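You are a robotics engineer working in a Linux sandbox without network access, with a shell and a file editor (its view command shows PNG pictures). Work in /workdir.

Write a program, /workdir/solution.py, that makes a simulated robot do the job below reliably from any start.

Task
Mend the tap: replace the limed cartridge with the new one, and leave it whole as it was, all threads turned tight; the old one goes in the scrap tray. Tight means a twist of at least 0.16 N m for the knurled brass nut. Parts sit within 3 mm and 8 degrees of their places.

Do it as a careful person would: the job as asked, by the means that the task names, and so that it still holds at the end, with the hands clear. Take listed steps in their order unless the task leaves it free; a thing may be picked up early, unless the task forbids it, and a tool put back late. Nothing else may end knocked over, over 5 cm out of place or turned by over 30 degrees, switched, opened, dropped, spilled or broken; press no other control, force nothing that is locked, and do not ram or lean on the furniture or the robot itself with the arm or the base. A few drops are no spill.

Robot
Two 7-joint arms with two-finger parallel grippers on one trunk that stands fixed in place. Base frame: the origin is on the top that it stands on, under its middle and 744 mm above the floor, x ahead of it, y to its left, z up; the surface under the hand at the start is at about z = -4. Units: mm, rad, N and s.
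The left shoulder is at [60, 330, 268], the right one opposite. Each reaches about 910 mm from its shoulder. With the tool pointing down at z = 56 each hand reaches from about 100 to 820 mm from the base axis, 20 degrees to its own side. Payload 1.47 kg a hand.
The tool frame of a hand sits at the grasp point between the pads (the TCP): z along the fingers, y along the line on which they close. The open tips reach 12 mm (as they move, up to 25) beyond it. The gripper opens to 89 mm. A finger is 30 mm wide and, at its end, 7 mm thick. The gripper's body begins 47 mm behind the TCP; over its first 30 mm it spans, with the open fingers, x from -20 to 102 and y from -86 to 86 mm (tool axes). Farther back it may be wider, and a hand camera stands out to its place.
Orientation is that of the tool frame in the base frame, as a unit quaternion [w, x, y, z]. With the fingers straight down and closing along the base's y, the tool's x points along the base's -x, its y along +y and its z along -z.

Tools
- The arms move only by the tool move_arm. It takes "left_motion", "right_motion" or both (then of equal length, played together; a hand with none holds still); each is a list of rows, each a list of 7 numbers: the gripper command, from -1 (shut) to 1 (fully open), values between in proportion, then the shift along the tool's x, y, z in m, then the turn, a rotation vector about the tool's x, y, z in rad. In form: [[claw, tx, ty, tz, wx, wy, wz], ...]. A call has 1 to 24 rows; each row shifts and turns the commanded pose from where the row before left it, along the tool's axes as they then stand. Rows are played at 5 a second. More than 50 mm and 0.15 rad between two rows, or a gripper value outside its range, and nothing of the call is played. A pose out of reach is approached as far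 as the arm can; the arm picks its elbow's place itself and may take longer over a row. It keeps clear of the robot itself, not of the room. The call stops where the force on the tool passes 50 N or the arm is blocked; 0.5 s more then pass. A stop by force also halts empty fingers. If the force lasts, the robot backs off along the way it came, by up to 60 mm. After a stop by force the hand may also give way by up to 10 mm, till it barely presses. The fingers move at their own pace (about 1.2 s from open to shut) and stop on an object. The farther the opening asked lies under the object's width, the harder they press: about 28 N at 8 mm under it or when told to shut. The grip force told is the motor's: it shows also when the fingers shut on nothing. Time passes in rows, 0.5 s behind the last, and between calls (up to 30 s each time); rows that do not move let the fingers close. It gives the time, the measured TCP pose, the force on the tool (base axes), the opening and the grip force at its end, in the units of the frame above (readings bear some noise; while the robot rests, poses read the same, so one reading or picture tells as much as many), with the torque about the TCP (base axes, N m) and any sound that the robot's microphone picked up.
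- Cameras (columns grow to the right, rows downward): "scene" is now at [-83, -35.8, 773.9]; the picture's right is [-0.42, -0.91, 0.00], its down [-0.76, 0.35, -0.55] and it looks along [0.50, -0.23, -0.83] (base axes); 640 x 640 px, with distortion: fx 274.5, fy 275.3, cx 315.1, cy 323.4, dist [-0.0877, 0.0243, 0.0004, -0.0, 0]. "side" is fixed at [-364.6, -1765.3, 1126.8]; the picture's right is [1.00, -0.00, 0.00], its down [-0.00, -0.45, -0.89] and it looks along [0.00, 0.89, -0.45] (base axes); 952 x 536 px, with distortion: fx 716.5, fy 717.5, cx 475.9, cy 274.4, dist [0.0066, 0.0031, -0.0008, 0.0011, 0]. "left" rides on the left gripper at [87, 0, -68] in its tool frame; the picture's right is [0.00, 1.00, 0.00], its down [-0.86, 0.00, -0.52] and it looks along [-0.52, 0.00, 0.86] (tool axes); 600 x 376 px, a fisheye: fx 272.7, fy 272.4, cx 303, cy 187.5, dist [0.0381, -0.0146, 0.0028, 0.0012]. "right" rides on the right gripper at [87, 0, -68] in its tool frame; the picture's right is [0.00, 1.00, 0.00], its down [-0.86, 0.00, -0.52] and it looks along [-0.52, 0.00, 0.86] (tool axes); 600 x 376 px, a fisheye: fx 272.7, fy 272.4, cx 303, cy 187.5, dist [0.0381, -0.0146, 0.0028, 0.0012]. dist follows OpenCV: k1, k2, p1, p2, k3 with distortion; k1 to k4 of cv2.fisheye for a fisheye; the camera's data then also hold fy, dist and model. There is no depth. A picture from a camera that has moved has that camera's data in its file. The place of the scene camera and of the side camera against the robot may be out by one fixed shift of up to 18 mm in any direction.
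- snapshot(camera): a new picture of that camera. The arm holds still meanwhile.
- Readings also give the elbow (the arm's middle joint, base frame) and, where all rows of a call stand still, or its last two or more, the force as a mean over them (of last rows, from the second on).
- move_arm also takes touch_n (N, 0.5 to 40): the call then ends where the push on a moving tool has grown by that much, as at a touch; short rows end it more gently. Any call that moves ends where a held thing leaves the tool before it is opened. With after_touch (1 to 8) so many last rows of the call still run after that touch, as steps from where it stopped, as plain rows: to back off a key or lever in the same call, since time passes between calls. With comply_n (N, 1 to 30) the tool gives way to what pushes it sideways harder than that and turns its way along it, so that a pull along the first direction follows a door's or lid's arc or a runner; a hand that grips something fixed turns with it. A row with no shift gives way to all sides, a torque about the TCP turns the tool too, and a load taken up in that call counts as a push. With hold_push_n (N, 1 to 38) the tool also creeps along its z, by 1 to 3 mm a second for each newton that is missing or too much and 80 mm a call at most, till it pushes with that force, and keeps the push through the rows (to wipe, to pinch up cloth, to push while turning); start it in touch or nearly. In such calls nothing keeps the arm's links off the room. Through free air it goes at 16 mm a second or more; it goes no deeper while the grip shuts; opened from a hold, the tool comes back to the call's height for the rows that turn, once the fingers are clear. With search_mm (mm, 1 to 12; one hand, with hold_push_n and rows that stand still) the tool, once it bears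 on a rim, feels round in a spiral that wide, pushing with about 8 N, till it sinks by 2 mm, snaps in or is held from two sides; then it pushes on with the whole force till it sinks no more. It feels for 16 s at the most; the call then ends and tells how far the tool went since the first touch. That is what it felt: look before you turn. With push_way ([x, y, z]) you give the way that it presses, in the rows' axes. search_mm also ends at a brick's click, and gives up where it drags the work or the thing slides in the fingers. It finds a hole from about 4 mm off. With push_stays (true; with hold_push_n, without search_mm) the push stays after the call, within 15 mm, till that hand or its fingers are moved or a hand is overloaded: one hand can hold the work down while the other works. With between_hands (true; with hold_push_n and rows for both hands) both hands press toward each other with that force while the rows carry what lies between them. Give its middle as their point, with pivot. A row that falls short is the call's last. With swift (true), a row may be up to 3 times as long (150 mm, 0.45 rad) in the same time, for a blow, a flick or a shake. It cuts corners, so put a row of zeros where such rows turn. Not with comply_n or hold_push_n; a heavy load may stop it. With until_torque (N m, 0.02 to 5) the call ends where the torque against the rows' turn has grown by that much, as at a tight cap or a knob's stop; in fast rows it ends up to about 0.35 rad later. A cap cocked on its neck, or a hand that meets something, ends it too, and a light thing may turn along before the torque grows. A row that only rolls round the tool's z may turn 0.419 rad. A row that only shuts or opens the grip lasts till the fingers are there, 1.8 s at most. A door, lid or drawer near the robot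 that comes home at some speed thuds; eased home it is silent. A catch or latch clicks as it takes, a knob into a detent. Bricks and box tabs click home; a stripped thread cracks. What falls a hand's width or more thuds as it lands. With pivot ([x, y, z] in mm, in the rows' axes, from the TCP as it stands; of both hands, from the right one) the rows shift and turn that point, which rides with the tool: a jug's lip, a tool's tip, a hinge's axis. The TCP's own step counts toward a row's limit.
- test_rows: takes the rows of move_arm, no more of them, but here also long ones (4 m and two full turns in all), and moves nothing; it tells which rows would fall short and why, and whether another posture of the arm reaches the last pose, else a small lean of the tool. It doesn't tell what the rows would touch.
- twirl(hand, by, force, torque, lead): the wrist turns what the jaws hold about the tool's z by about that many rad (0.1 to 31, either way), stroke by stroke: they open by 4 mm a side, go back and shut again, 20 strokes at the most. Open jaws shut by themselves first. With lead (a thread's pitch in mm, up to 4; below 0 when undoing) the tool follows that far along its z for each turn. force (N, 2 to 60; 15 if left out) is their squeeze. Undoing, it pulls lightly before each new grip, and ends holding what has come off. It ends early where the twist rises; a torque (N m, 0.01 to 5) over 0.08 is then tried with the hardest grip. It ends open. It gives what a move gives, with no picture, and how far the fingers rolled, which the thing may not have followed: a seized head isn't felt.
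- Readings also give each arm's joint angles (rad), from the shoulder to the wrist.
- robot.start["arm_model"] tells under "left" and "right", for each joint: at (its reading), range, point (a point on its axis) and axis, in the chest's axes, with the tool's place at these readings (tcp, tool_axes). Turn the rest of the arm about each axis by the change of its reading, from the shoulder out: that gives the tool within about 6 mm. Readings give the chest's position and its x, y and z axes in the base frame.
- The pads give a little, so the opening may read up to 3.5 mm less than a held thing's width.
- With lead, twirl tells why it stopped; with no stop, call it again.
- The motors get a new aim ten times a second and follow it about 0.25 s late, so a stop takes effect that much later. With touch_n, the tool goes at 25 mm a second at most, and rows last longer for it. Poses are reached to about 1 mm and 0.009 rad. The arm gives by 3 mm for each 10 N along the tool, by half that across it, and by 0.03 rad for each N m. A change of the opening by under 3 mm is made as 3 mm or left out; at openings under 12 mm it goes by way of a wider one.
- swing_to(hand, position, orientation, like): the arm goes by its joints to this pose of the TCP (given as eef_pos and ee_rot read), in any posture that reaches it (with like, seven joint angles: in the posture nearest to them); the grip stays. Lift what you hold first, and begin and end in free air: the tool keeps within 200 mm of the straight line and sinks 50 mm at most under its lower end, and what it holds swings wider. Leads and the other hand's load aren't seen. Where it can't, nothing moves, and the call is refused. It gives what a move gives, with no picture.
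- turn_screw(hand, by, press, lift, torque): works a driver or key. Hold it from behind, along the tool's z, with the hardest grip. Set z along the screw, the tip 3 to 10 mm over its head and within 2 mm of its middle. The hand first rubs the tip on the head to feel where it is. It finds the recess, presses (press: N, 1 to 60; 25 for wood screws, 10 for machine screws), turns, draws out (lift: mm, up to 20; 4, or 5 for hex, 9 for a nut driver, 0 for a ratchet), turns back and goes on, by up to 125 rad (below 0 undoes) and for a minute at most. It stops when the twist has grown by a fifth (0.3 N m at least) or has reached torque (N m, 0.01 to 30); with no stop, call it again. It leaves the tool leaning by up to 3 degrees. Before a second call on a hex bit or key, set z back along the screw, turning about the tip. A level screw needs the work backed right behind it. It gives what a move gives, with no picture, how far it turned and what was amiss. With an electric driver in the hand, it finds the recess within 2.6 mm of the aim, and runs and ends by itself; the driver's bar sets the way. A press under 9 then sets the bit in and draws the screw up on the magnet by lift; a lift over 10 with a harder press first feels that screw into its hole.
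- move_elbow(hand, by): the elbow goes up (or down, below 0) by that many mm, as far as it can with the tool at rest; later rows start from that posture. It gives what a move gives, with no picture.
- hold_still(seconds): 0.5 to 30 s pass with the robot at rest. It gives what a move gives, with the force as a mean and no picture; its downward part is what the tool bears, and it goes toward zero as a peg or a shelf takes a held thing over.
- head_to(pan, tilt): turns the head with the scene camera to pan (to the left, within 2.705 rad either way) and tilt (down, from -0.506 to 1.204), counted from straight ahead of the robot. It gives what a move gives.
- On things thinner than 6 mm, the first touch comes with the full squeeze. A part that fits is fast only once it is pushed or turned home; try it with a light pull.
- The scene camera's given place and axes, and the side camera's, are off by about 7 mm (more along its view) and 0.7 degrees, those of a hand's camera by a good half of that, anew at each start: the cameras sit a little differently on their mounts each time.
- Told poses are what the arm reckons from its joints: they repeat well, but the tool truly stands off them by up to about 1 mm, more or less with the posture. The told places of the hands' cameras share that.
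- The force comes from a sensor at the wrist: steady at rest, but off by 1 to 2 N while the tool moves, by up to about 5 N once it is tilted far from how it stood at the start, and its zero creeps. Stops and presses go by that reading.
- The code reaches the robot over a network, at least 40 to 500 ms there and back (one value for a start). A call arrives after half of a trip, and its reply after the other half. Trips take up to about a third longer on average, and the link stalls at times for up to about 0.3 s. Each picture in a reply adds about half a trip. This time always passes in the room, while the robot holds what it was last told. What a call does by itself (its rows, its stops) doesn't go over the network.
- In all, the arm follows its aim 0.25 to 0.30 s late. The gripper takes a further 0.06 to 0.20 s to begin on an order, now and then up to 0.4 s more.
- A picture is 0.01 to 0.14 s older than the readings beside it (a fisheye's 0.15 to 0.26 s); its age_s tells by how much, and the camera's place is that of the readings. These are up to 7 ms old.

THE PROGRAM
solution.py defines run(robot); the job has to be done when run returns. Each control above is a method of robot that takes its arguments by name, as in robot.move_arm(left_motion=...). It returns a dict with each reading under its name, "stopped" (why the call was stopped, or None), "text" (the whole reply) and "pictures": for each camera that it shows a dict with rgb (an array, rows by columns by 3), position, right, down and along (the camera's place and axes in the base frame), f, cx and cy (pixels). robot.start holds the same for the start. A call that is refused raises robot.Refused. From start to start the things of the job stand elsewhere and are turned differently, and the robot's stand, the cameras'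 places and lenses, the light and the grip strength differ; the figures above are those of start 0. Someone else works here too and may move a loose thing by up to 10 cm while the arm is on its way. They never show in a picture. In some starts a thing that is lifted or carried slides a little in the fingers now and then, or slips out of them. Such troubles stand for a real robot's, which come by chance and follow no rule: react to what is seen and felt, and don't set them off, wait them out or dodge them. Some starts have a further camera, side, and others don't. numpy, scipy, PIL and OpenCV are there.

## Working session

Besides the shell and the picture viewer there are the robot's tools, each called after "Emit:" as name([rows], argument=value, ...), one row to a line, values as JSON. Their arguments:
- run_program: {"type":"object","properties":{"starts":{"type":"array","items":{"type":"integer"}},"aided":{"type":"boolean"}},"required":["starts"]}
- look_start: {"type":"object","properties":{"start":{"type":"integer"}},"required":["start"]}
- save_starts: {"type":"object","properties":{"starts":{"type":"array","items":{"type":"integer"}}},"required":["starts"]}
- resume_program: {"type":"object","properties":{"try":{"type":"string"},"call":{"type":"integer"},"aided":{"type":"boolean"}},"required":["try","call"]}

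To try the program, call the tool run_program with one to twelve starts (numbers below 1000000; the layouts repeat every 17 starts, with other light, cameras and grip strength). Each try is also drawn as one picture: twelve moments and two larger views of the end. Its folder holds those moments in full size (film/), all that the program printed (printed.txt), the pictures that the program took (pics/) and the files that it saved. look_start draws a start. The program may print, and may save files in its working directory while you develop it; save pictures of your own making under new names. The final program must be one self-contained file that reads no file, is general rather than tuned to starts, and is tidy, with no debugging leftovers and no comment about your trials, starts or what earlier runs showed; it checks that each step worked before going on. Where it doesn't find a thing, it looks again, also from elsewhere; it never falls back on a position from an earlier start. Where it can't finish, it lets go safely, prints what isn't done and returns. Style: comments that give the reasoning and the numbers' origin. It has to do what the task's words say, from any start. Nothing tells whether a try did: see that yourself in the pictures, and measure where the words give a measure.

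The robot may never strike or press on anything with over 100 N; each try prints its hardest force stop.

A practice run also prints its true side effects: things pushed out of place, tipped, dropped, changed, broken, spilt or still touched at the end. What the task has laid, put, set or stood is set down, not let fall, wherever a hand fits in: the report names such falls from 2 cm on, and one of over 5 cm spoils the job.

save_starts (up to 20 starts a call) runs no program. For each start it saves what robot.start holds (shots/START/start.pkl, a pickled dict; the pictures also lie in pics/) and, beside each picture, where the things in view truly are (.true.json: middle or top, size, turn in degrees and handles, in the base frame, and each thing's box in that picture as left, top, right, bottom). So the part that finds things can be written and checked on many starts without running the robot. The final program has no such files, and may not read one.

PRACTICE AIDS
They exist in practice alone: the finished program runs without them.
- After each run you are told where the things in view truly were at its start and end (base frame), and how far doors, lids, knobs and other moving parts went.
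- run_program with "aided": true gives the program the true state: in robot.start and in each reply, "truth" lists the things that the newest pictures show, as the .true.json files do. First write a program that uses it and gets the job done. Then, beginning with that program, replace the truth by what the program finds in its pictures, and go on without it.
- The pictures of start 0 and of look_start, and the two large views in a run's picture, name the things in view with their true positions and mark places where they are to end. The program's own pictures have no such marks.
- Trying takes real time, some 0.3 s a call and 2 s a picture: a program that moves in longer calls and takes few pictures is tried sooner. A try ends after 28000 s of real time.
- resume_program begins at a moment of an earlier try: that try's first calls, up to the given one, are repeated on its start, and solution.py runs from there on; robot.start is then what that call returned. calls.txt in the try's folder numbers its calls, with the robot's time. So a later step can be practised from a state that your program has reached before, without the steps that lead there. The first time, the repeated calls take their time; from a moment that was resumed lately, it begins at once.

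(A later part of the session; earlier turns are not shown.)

View /workdir/runs/048_start502/film.png

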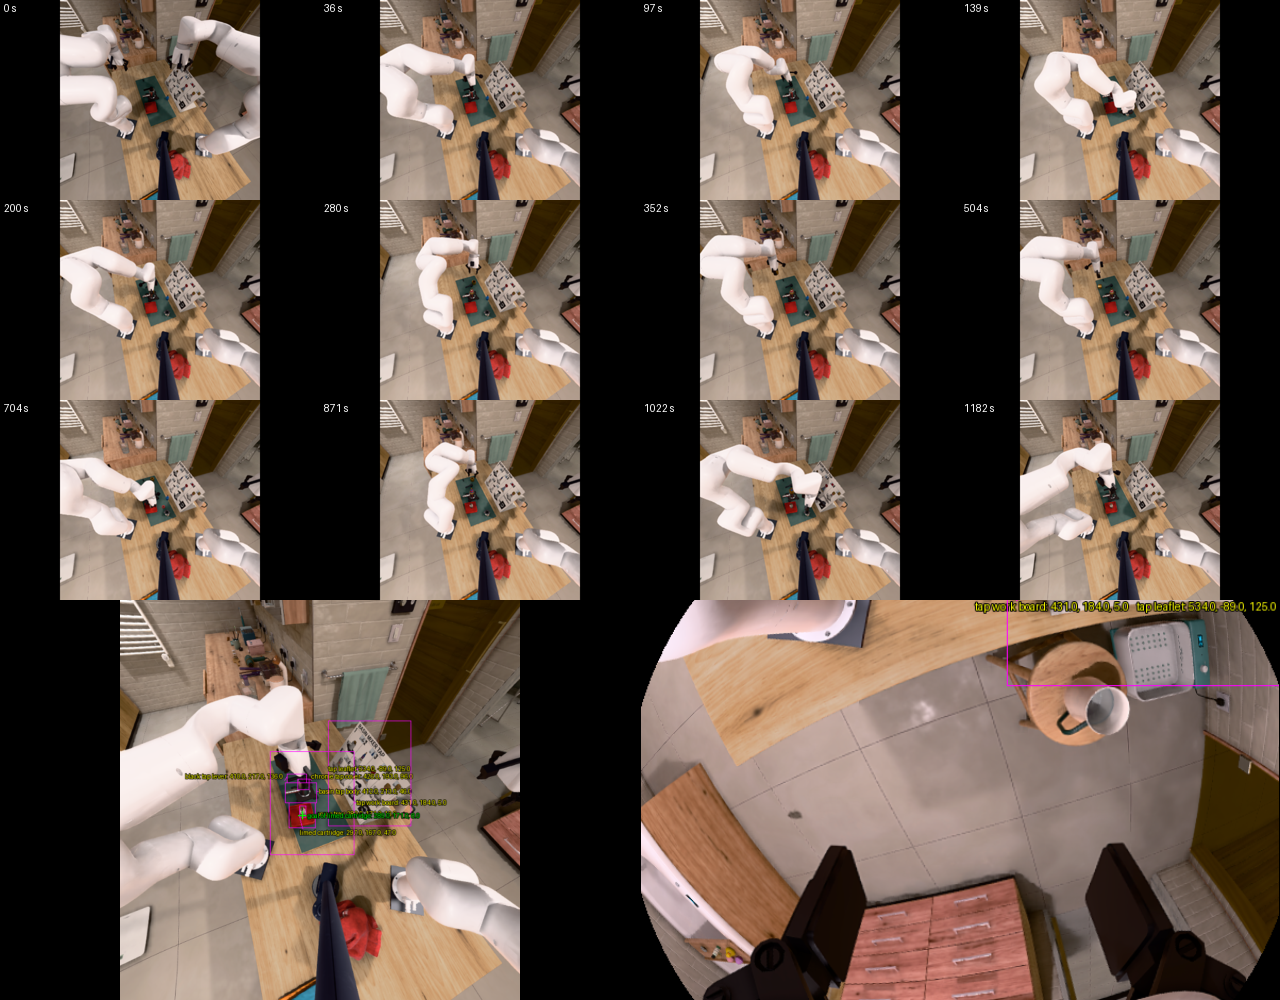

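Emit:
run_program(starts=[512,513,514,515,516,6101,27183,41421,173205,333331,618034,866025])

```text
start 512: the program ran to its end; ended at 679 s after 385 calls; force stops 0; side effects: none; picture: runs/049_start512/film.png
truly, at the start (base frame, mm): new cartridge middle [388.0, -277.0, 42.0], turned -34.0 degrees; chrome tap cover middle [281.0, -133.0, 95.0], turned -78.0 degrees; black tap lever middle [252.0, -139.0, 135.0], turned -78.0 degrees; scrap tray top [265.0, -304.0, 7.0], turned -78.0 degrees; tap leaflet middle [525.0, 27.0, 124.0], turned -78.0 degrees; basin tap body middle [256.0, -138.0, 45.0], turned -78.0 degrees; tap work board middle [290.0, -131.0, 4.0], turned -78.0 degrees; scrap tray middle [265.0, -304.0, 16.0], turned -78.0 degrees
truly, at the end (base frame, mm): new cartridge middle [281.0, -132.0, 102.0], turned -24.0 degrees; chrome tap cover middle [281.0, -133.0, 95.0], turned -34.0 degrees; black tap lever middle [252.0, -139.0, 135.0], turned -77.0 degrees; limed cartridge middle [270.0, -306.0, 46.0], turned 108.0 degrees; scrap tray top [266.0, -304.0, 7.0], turned -78.0 degrees; scrap tray middle [266.0, -304.0, 16.0], turned -78.0 degrees; basin tap body middle [256.0, -138.0, 45.0], turned -78.0 degrees; tap work board middle [291.0, -130.0, 4.0], turned -78.0 degrees; facial steamer middle [214.0, 773.0, 220.0], turned -78.0 degrees; facial steamer cord middle [343.0, 746.0, 111.0]; water jug middle [6.0, 648.0, 164.0], turned -58.0 degrees; tap leaflet middle [525.0, 27.0, 124.0], turned -78.0 degrees
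truly, parts that move: steamer tank lid turns from 0 (shut) to 115 (open) degrees: -0 at the start, -0 to -0 on the way, -0 at the end
The tap is mended and whole, and the limed cartridge is in the scrap tray.

start 513: the program ran to its end; ended at 694 s after 383 calls; force stops 0; side effects: none; picture: runs/049_start513/film.png
truly, at the start (base frame, mm): new cartridge middle [398.0, -255.0, 44.0], turned 171.0 degrees; chrome tap cover middle [311.0, -176.0, 97.0], turned -100.0 degrees; black tap lever middle [282.0, -171.0, 137.0], turned -100.0 degrees; scrap tray top [233.0, -330.0, 9.0], turned -100.0 degrees; scrap tray middle [233.0, -330.0, 17.0], turned -100.0 degrees; basin tap body middle [286.0, -172.0, 47.0], turned -100.0 degrees; tap leaflet middle [590.0, -174.0, 125.0], turned -97.0 degrees; tap work board middle [321.0, -178.0, 6.0], turned -100.0 degrees
truly, at the end (base frame, mm): new cartridge middle [311.0, -176.0, 104.0], turned 130.0 degrees; chrome tap cover middle [311.0, -176.0, 97.0], turned -78.0 degrees; black tap lever middle [282.0, -171.0, 137.0], turned -101.0 degrees; limed cartridge middle [223.0, -331.0, 48.0], turned 117.0 degrees; scrap tray top [233.0, -330.0, 9.0], turned -100.0 degrees; scrap tray middle [233.0, -330.0, 17.0], turned -100.0 degrees; basin tap body middle [287.0, -172.0, 47.0], turned -100.0 degrees; water jug middle [347.0, 650.0, 165.0], turned -80.0 degrees; tap work board middle [321.0, -178.0, 6.0], turned -100.0 degrees; tap leaflet middle [590.0, -174.0, 125.0], turned -97.0 degrees; steamer tank lid middle [569.0, 692.0, 208.0], turned to -0.0 degrees (shut 0.0, open 115.0); steamer switch middle [512.0, 710.0, 123.0], turned to -0.0 degrees (shut 0.0, open 16.0);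 facial steamer middle [587.0, 689.0, 222.0], turned -100.0 degrees
truly, parts that move: steamer tank lid turns from 0 (shut) to 115 (open) degrees: -0 at the start, -0 to -0 on the way, -0 at the end; steamer switch turns from 0 (shut) to 16 (open) degrees: -0 at the start, -0 to -0 on the way, -0 at the end
The tap is mended and whole, and the limed cartridge is in the scrap tray.

start 514: the program ran to its end; ended at 650 s after 392 calls; force stops 0; side effects: none; picture: runs/049_start514/film.png
truly, at the start (base frame, mm): new cartridge middle [384.0, 1.0, 45.0], turned -158.0 degrees; chrome tap cover middle [296.0, -18.0, 98.0], turned -80.0 degrees; black tap lever middle [267.0, -23.0, 138.0], turned -80.0 degrees; scrap tray top [288.0, -159.0, 10.0], turned 2.0 degrees; scrap tray middle [288.0, -159.0, 18.0], turned 2.0 degrees; tap leaflet middle [574.0, 65.0, 126.0], turned -82.0 degrees; basin tap body middle [271.0, -22.0, 48.0], turned -80.0 degrees; tap work board middle [306.0, -16.0, 7.0], turned -80.0 degrees
truly, at the end (base frame, mm): new cartridge middle [296.0, -18.0, 105.0], turned 180.0 degrees; chrome tap cover middle [296.0, -18.0, 98.0], turned -13.0 degrees; black tap lever middle [267.0, -23.0, 138.0], turned -80.0 degrees; limed cartridge middle [293.0, -152.0, 49.0], turned 151.0 degrees; scrap tray top [288.0, -159.0, 10.0], turned 2.0 degrees; scrap tray middle [288.0, -159.0, 18.0], turned 2.0 degrees; basin tap body middle [272.0, -22.0, 48.0], turned -80.0 degrees; tap work board middle [306.0, -16.0, 7.0], turned -80.0 degrees; tap leaflet middle [574.0, 65.0, 126.0], turned -82.0 degrees
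The tap is mended and whole, and the limed cartridge is in the scrap tray.

start 515: the program ran to its end; ended at 700 s after 396 calls; force stops 0; side effects: none; picture: runs/049_start515/film.png
truly, at the start (base frame, mm): new cartridge middle [402.0, -18.0, 45.0], turned -74.0 degrees; chrome tap cover middle [249.0, -1.0, 98.0], turned -58.0 degrees; black tap lever middle [224.0, -16.0, 138.0], turned -58.0 degrees; scrap tray top [294.0, -167.0, 9.0], turned -58.0 degrees; tap leaflet middle [515.0, 124.0, 126.0], turned -61.0 degrees; scrap tray middle [294.0, -167.0, 18.0], turned -58.0 degrees; basin tap body middle [228.0, -14.0, 47.0], turned -58.0 degrees; tap work board middle [258.0, 5.0, 6.0], turned -58.0 degrees
truly, at the end (base frame, mm): new cartridge middle [249.0, 0.0, 105.0], turned -117.0 degrees; chrome tap cover middle [249.0, -1.0, 98.0], turned -89.0 degrees; black tap lever middle [224.0, -16.0, 138.0], turned -59.0 degrees; limed cartridge middle [300.0, -162.0, 49.0], turned 162.0 degrees; scrap tray top [294.0, -167.0, 9.0], turned -58.0 degrees; scrap tray middle [294.0, -167.0, 18.0], turned -58.0 degrees; basin tap body middle [228.0, -14.0, 47.0], turned -58.0 degrees; tap work board middle [258.0, 5.0, 6.0], turned -58.0 degrees; tap leaflet middle [515.0, 124.0, 126.0], turned -61.0 degrees
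The tap is mended and whole, and the limed cartridge is in the scrap tray.

start 516: the program ran to its end; ended at 769 s after 446 calls; force stops 0; side effects: none; picture: runs/049_start516/film.png
truly, at the start (base frame, mm): new cartridge middle [418.0, 70.0, 43.0], turned -25.0 degrees; chrome tap cover middle [367.0, 163.0, 96.0], turned -149.0 degrees; black tap lever middle [352.0, 188.0, 136.0], turned -149.0 degrees; scrap tray top [198.0, 79.0, 8.0], turned -177.0 degrees; tap leaflet middle [538.0, -74.0, 124.0], turned -144.0 degrees; basin tap body middle [354.0, 184.0, 46.0], turned -149.0 degrees; tap work board middle [372.0, 154.0, 5.0], turned -149.0 degrees; scrap tray middle [198.0, 79.0, 16.0], turned -177.0 degrees
truly, at the end (base frame, mm): new cartridge middle [367.0, 163.0, 103.0], turned -84.0 degrees; chrome tap cover middle [367.0, 163.0, 96.0], turned -173.0 degrees; black tap lever middle [351.0, 188.0, 136.0], turned -148.0 degrees; limed cartridge middle [204.0, 71.0, 47.0], turned 65.0 degrees; scrap tray top [198.0, 79.0, 8.0], turned -177.0 degrees; scrap tray middle [198.0, 79.0, 16.0], turned -177.0 degrees; basin tap body middle [354.0, 184.0, 46.0], turned -149.0 degrees; tap work board middle [372.0, 154.0, 5.0], turned -149.0 degrees; tap leaflet middle [538.0, -74.0, 124.0], turned -144.0 degrees
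Trying again: the lever slipped in the fingers.
Trying again: the nut slipped in the fingers.
The tap is mended and whole, and the limed cartridge is in the scrap tray.

start 6101: the program ran to its end; ended at 891 s after 521 calls; force stops 0; side effects: none; picture: runs/049_start6101/film.png
truly, at the start (base frame, mm): new cartridge middle [509.0, 227.0, 42.0], turned -102.0 degrees; chrome tap cover middle [415.0, 200.0, 95.0], turned -140.0 degrees; black tap lever middle [396.0, 223.0, 135.0], turned -140.0 degrees; scrap tray top [256.0, 133.0, 6.0], turned -140.0 degrees; tap leaflet middle [533.0, -46.0, 123.0], turned -143.0 degrees; basin tap body middle [399.0, 219.0, 44.0], turned -140.0 degrees; tap work board middle [422.0, 192.0, 3.0], turned -140.0 degrees; scrap tray middle [256.0, 133.0, 15.0], turned -140.0 degrees
truly, at the end (base frame, mm): new cartridge middle [415.0, 200.0, 102.0], turned -132.0 degrees; chrome tap cover middle [415.0, 200.0, 95.0], turned -125.0 degrees; black tap lever middle [397.0, 223.0, 135.0], turned -141.0 degrees; limed cartridge middle [264.0, 127.0, 46.0], turned 81.0 degrees; scrap tray top [256.0, 133.0, 6.0], turned -140.0 degrees; scrap tray middle [256.0, 133.0, 15.0], turned -140.0 degrees; basin tap body middle [399.0, 219.0, 44.0], turned -141.0 degrees; tap work board middle [422.0, 192.0, 3.0], turned -140.0 degrees; tap leaflet middle [533.0, -46.0, 123.0], turned -143.0 degrees
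Trying again: the cover slipped in the fingers.
The tap is mended and whole, and the limed cartridge is in the scrap tray.

start 27183: the program ran to its end; ended at 671 s after 380 calls; force stops 0; side effects: none; picture: runs/049_start27183/film.png
truly, at the start (base frame, mm): new cartridge middle [382.0, -273.0, 42.0], turned 80.0 degrees; chrome tap cover middle [266.0, -102.0, 95.0], turned -76.0 degrees; black tap lever middle [237.0, -110.0, 135.0], turned -76.0 degrees; scrap tray top [258.0, -275.0, 6.0], turned -76.0 degrees; basin tap body middle [241.0, -108.0, 44.0], turned -76.0 degrees; tap leaflet middle [528.0, -71.0, 123.0], turned -78.0 degrees; tap work board middle [275.0, -100.0, 3.0], turned -76.0 degrees; red t-shirt middle [378.0, -714.0, 22.0], its own corners (two of the hem, then the upper outer ends) [[302.0, -738.0, -8.0], [370.0, -712.0, -8.0], [449.0, -797.0, -9.0], [305.0, -653.0, -9.0]], the middle of its top edge [464.0, -715.0, -5.0], 21% lying open; scrap tray middle [258.0, -275.0, 15.0], turned -76.0 degrees
truly, at the end (base frame, mm): new cartridge middle [265.0, -102.0, 102.0], turned 89.0 degrees; chrome tap cover middle [265.0, -102.0, 95.0], turned -29.0 degrees; black tap lever middle [237.0, -109.0, 135.0], turned -76.0 degrees; limed cartridge middle [258.0, -276.0, 46.0], turned 119.0 degrees; scrap tray top [258.0, -274.0, 6.0], turned -76.0 degrees; scrap tray middle [258.0, -274.0, 15.0], turned -76.0 degrees; basin tap body middle [241.0, -108.0, 44.0], turned -76.0 degrees; tap work board middle [275.0, -100.0, 3.0], turned -76.0 degrees; tap leaflet middle [528.0, -71.0, 123.0], turned -78.0 degrees; facial steamer plug middle [349.0, 796.0, 205.0], turned -76.0 degrees; steamer tank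 lid middle [142.0, 795.0, 205.0], turned to -0.0 degrees (shut 0.0, open 115.0); facial steamer cord middle [290.0, 779.0, 110.0]
truly, parts that move: steamer tank lid turns from 0 (shut) to 115 (open) degrees: -0 at the start, -0 to -0 on the way, -0 at the end
The tap is mended and whole, and the limed cartridge is in the scrap tray.

start 41421: the simulator could not run this start; take another

start 173205: the simulator could not run this start; take another

start 333331: the program ran to its end; ended at 775 s after 403 calls; force stops 0; side effects: none; picture: runs/049_start333331/film.png
truly, at the start (base frame, mm): new cartridge middle [431.0, -216.0, 42.0], turned 82.0 degrees; chrome tap cover middle [303.0, -128.0, 95.0], turned -98.0 degrees; black tap lever middle [274.0, -124.0, 135.0], turned -98.0 degrees; scrap tray top [230.0, -285.0, 7.0], turned -98.0 degrees; tap leaflet middle [581.0, -181.0, 124.0], turned -95.0 degrees; basin tap body middle [278.0, -125.0, 45.0], turned -98.0 degrees; tap work board middle [313.0, -130.0, 4.0], turned -98.0 degrees; scrap tray middle [230.0, -285.0, 16.0], turned -98.0 degrees
truly, at the end (base frame, mm): new cartridge middle [303.0, -128.0, 102.0], turned 38.0 degrees; chrome tap cover middle [303.0, -128.0, 95.0], turned -74.0 degrees; black tap lever middle [273.0, -124.0, 135.0], turned -99.0 degrees; limed cartridge middle [221.0, -288.0, 46.0], turned 123.0 degrees; scrap tray top [230.0, -284.0, 7.0], turned -98.0 degrees; scrap tray middle [230.0, -284.0, 16.0], turned -98.0 degrees; basin tap body middle [278.0, -125.0, 45.0], turned -98.0 degrees; tap work board middle [313.0, -130.0, 4.0], turned -98.0 degrees; water jug middle [311.0, 699.0, 164.0], turned -78.0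 degrees; tap leaflet middle [581.0, -181.0, 124.0], turned -95.0 degrees; steamer tank lid middle [532.0, 748.0, 206.0], turned to -0.0 degrees (shut 0.0, open 115.0); facial steamer middle [550.0, 745.0, 220.0], turned -98.0 degrees
truly, parts that move: steamer tank lid turns from 0 (shut) to 115 (open) degrees: -0 at the start, -0 to -0 on the way, -0 at the end
Trying again: the lever slipped in the fingers.
The tap is mended and whole, and the limed cartridge is in the scrap tray.

start 618034: the program ran to its end; ended at 660 s after 392 calls; force stops 0; side effects: none; picture: runs/049_start618034/film.png
truly, at the start (base frame, mm): new cartridge middle [323.0, -279.0, 50.0], turned -176.0 degrees; chrome tap cover middle [247.0, -83.0, 103.0], turned -89.0 degrees; black tap lever middle [217.0, -83.0, 143.0], turned -89.0 degrees; limed cartridge middle [247.0, -83.0, 110.0], turned -89.0 degrees; scrap tray top [212.0, -233.0, 15.0], turned -55.0 degrees; tap leaflet middle [526.0, -190.0, 132.0], turned -89.0 degrees; basin tap body middle [222.0, -83.0, 53.0], turned -89.0 degrees; tap work board middle [257.0, -82.0, 12.0], turned -89.0 degrees; scrap tray middle [212.0, -233.0, 24.0], turned -55.0 degrees
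truly, at the end (base frame, mm): new cartridge middle [246.0, -82.0, 110.0], turned -162.0 degrees; chrome tap cover middle [246.0, -83.0, 103.0], turned -116.0 degrees; black tap lever middle [217.0, -84.0, 143.0], turned -88.0 degrees; limed cartridge middle [204.0, -240.0, 54.0], turned 138.0 degrees; scrap tray top [212.0, -233.0, 15.0], turned -55.0 degrees; basin tap body middle [222.0, -83.0, 53.0], turned -89.0 degrees; scrap tray middle [212.0, -233.0, 24.0], turned -55.0 degrees; tap work board middle [257.0, -82.0, 12.0], turned -89.0 degrees; tap leaflet middle [526.0, -190.0, 132.0], turned -89.0 degrees; water jug middle [120.0, 735.0, 172.0], turned -69.0 degrees; facial steamer plug middle [531.0, 773.0, 214.0], turned -89.0 degrees; facial steamer middle [348.0, 820.0, 228.0], turned -89.0 degrees
truly, parts that move: steamer tank lid turns from 0 (shut) to 115 (open) degrees: -0 at the start, -0 to -0 on the way, -0 at the end
The tap is mended and whole, and the limed cartridge is in the scrap tray.

start 866025: the program ran to its end; ended at 667 s after 379 calls; force stops 0; side effects: none; picture: runs/049_start866025/film.png
truly, at the start (base frame, mm): new cartridge middle [404.0, -210.0, 48.0], turned -160.0 degrees; chrome tap cover middle [288.0, -34.0, 101.0], turned -82.0 degrees; black tap lever middle [259.0, -38.0, 141.0], turned -82.0 degrees; scrap tray top [260.0, -205.0, 13.0], turned -82.0 degrees; tap leaflet middle [565.0, 73.0, 130.0], turned -87.0 degrees; basin tap body middle [264.0, -38.0, 51.0], turned -82.0 degrees; scrap tray middle [260.0, -205.0, 21.0], turned -82.0 degrees; tap work board middle [298.0, -33.0, 10.0], turned -82.0 degrees
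truly, at the end (base frame, mm): new cartridge middle [288.0, -34.0, 108.0], turned 172.0 degrees; chrome tap cover middle [288.0, -34.0, 101.0], turned -93.0 degrees; black tap lever middle [259.0, -38.0, 141.0], turned -83.0 degrees; limed cartridge middle [266.0, -198.0, 52.0], turned 145.0 degrees; scrap tray top [261.0, -204.0, 13.0], turned -82.0 degrees; scrap tray middle [261.0, -204.0, 21.0], turned -82.0 degrees; basin tap body middle [263.0, -38.0, 51.0], turned -83.0 degrees; tap work board middle [298.0, -33.0, 10.0], turned -82.0 degrees
The tap is mended and whole, and the limed cartridge is in the scrap tray.
```

```bash
cd /workdir; cmp solution.py dev/final_e.py && cmp solution.py runs/049_start512/solution.py && echo same; python - <<'E'
import glob,cv2,numpy as np
ims=[]
for d in sorted(glob.glob('runs/04[89]_*')):
    fs=sorted(f for f in glob.glob(d+'/pics/*.png') if not f.split('/')[-1].startswith('000'))
    if not fs: continue
    i=cv2.resize(cv2.imread(fs[-1])[::-1,::-1],(420,263)); cv2.putText(i,d.split('start')[1],(4,18),0,0.6,(0,255,255),2); ims.append(i)
print(len(ims))
while len(ims)%4: ims.append(ims[0]*0)
cv2.imwrite('/tmp/ends.png',np.vstack([np.hstack(ims[r:r+4]) for r in range(0,len(ims),4)]))
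E
grep -c 'slipped' runs/04[89]_*/printed.txt | grep -v ':0'; grep -n -i -E 'trial|start [0-9]|earlier|debug' solution.py
```

```text
same
22
runs/048_start501/printed.txt:1
runs/048_start502/printed.txt:2
runs/048_start507/printed.txt:1
runs/048_start511/printed.txt:1
runs/049_start333331/printed.txt:1
runs/049_start516/printed.txt:2
runs/049_start6101/printed.txt:1
1276:            # A trial lift takes 5 N on the thread and only the nut's weight off it.
```

View /tmp/ends.png

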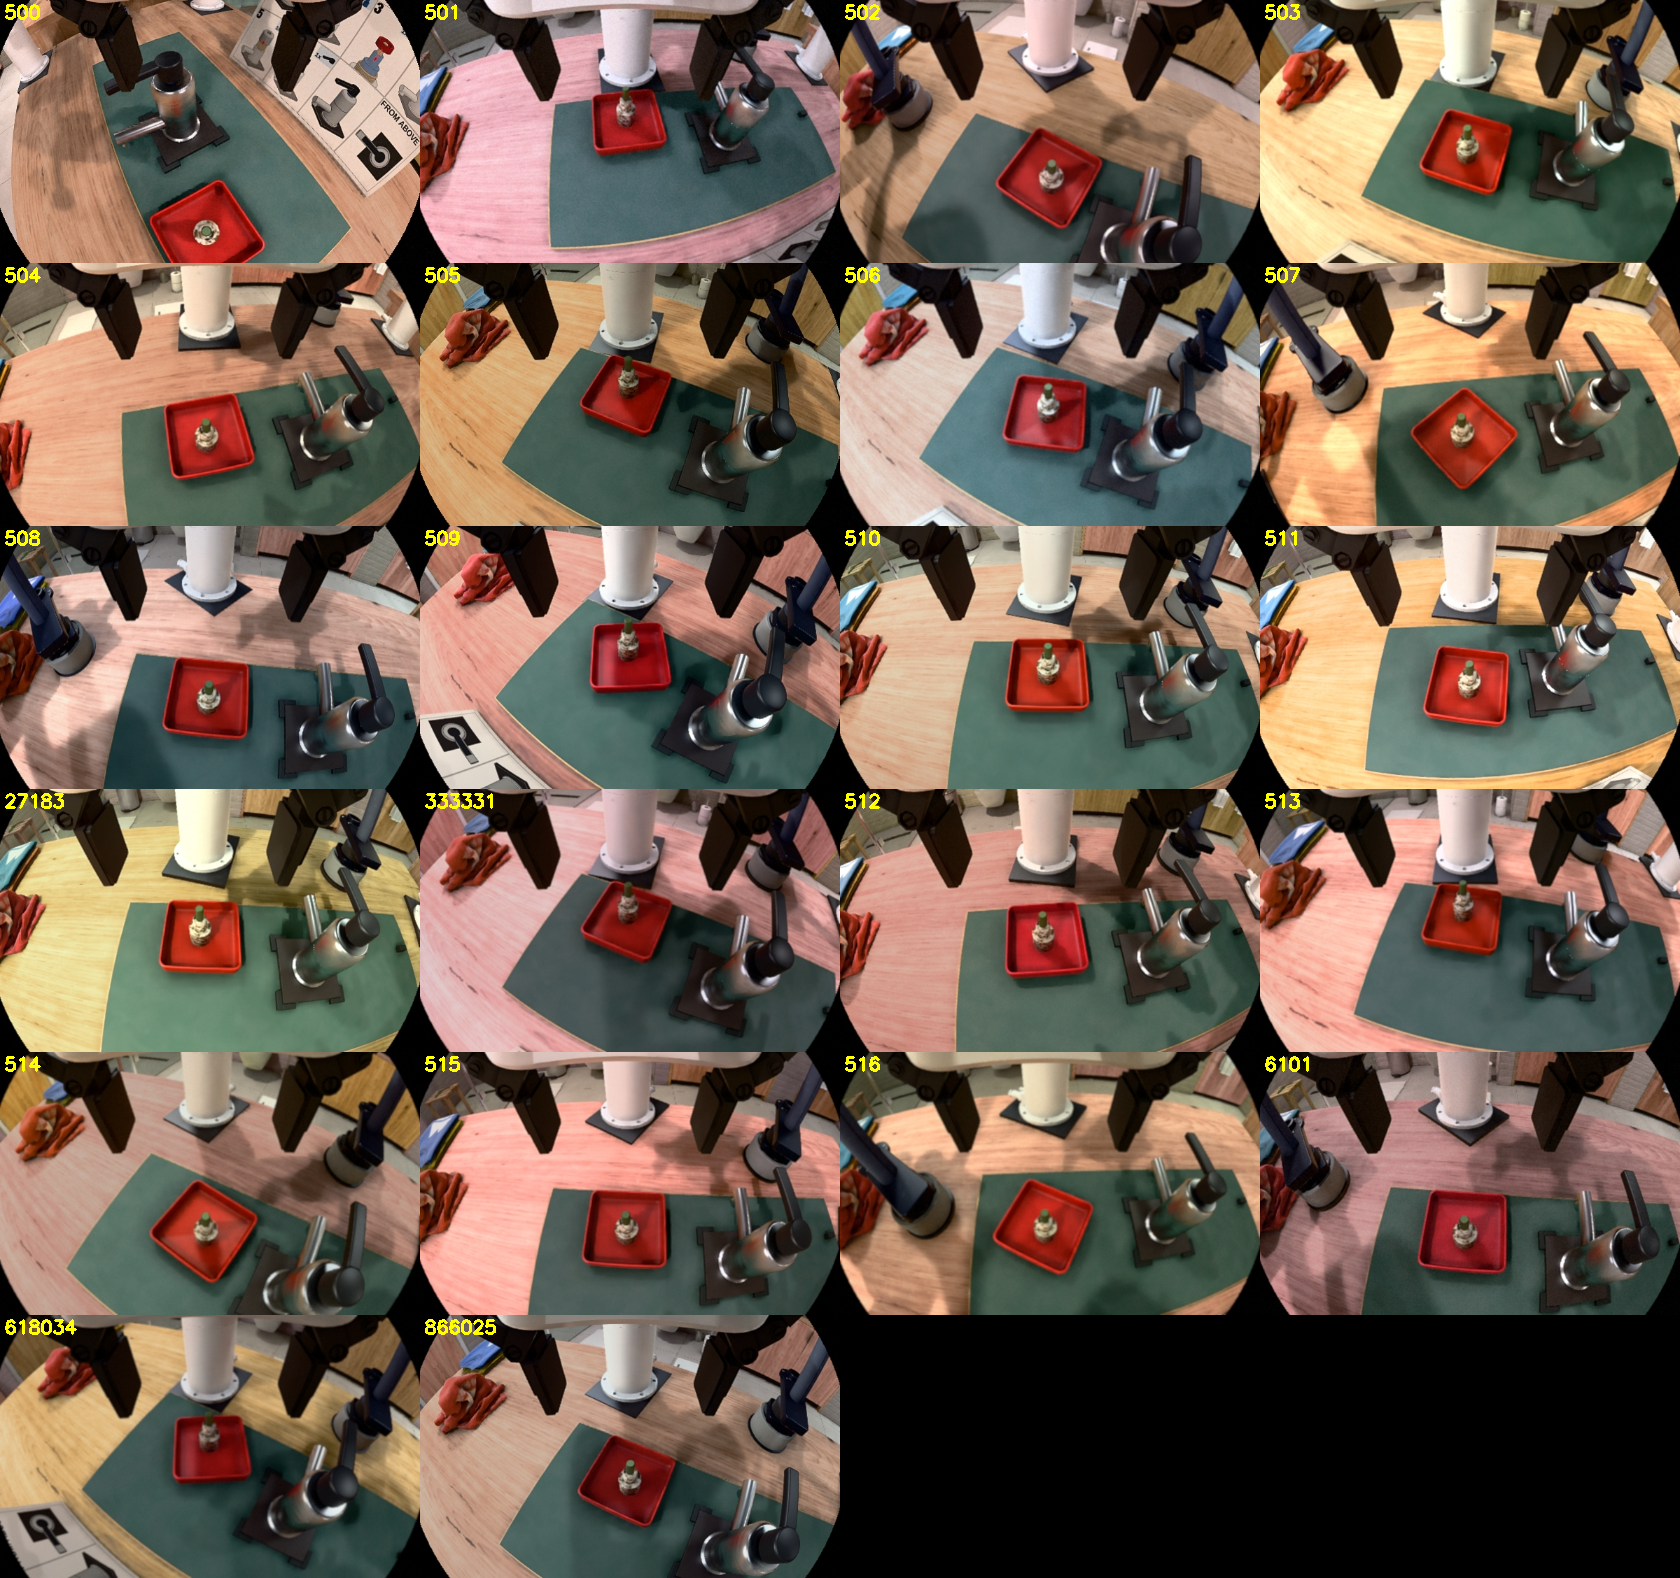

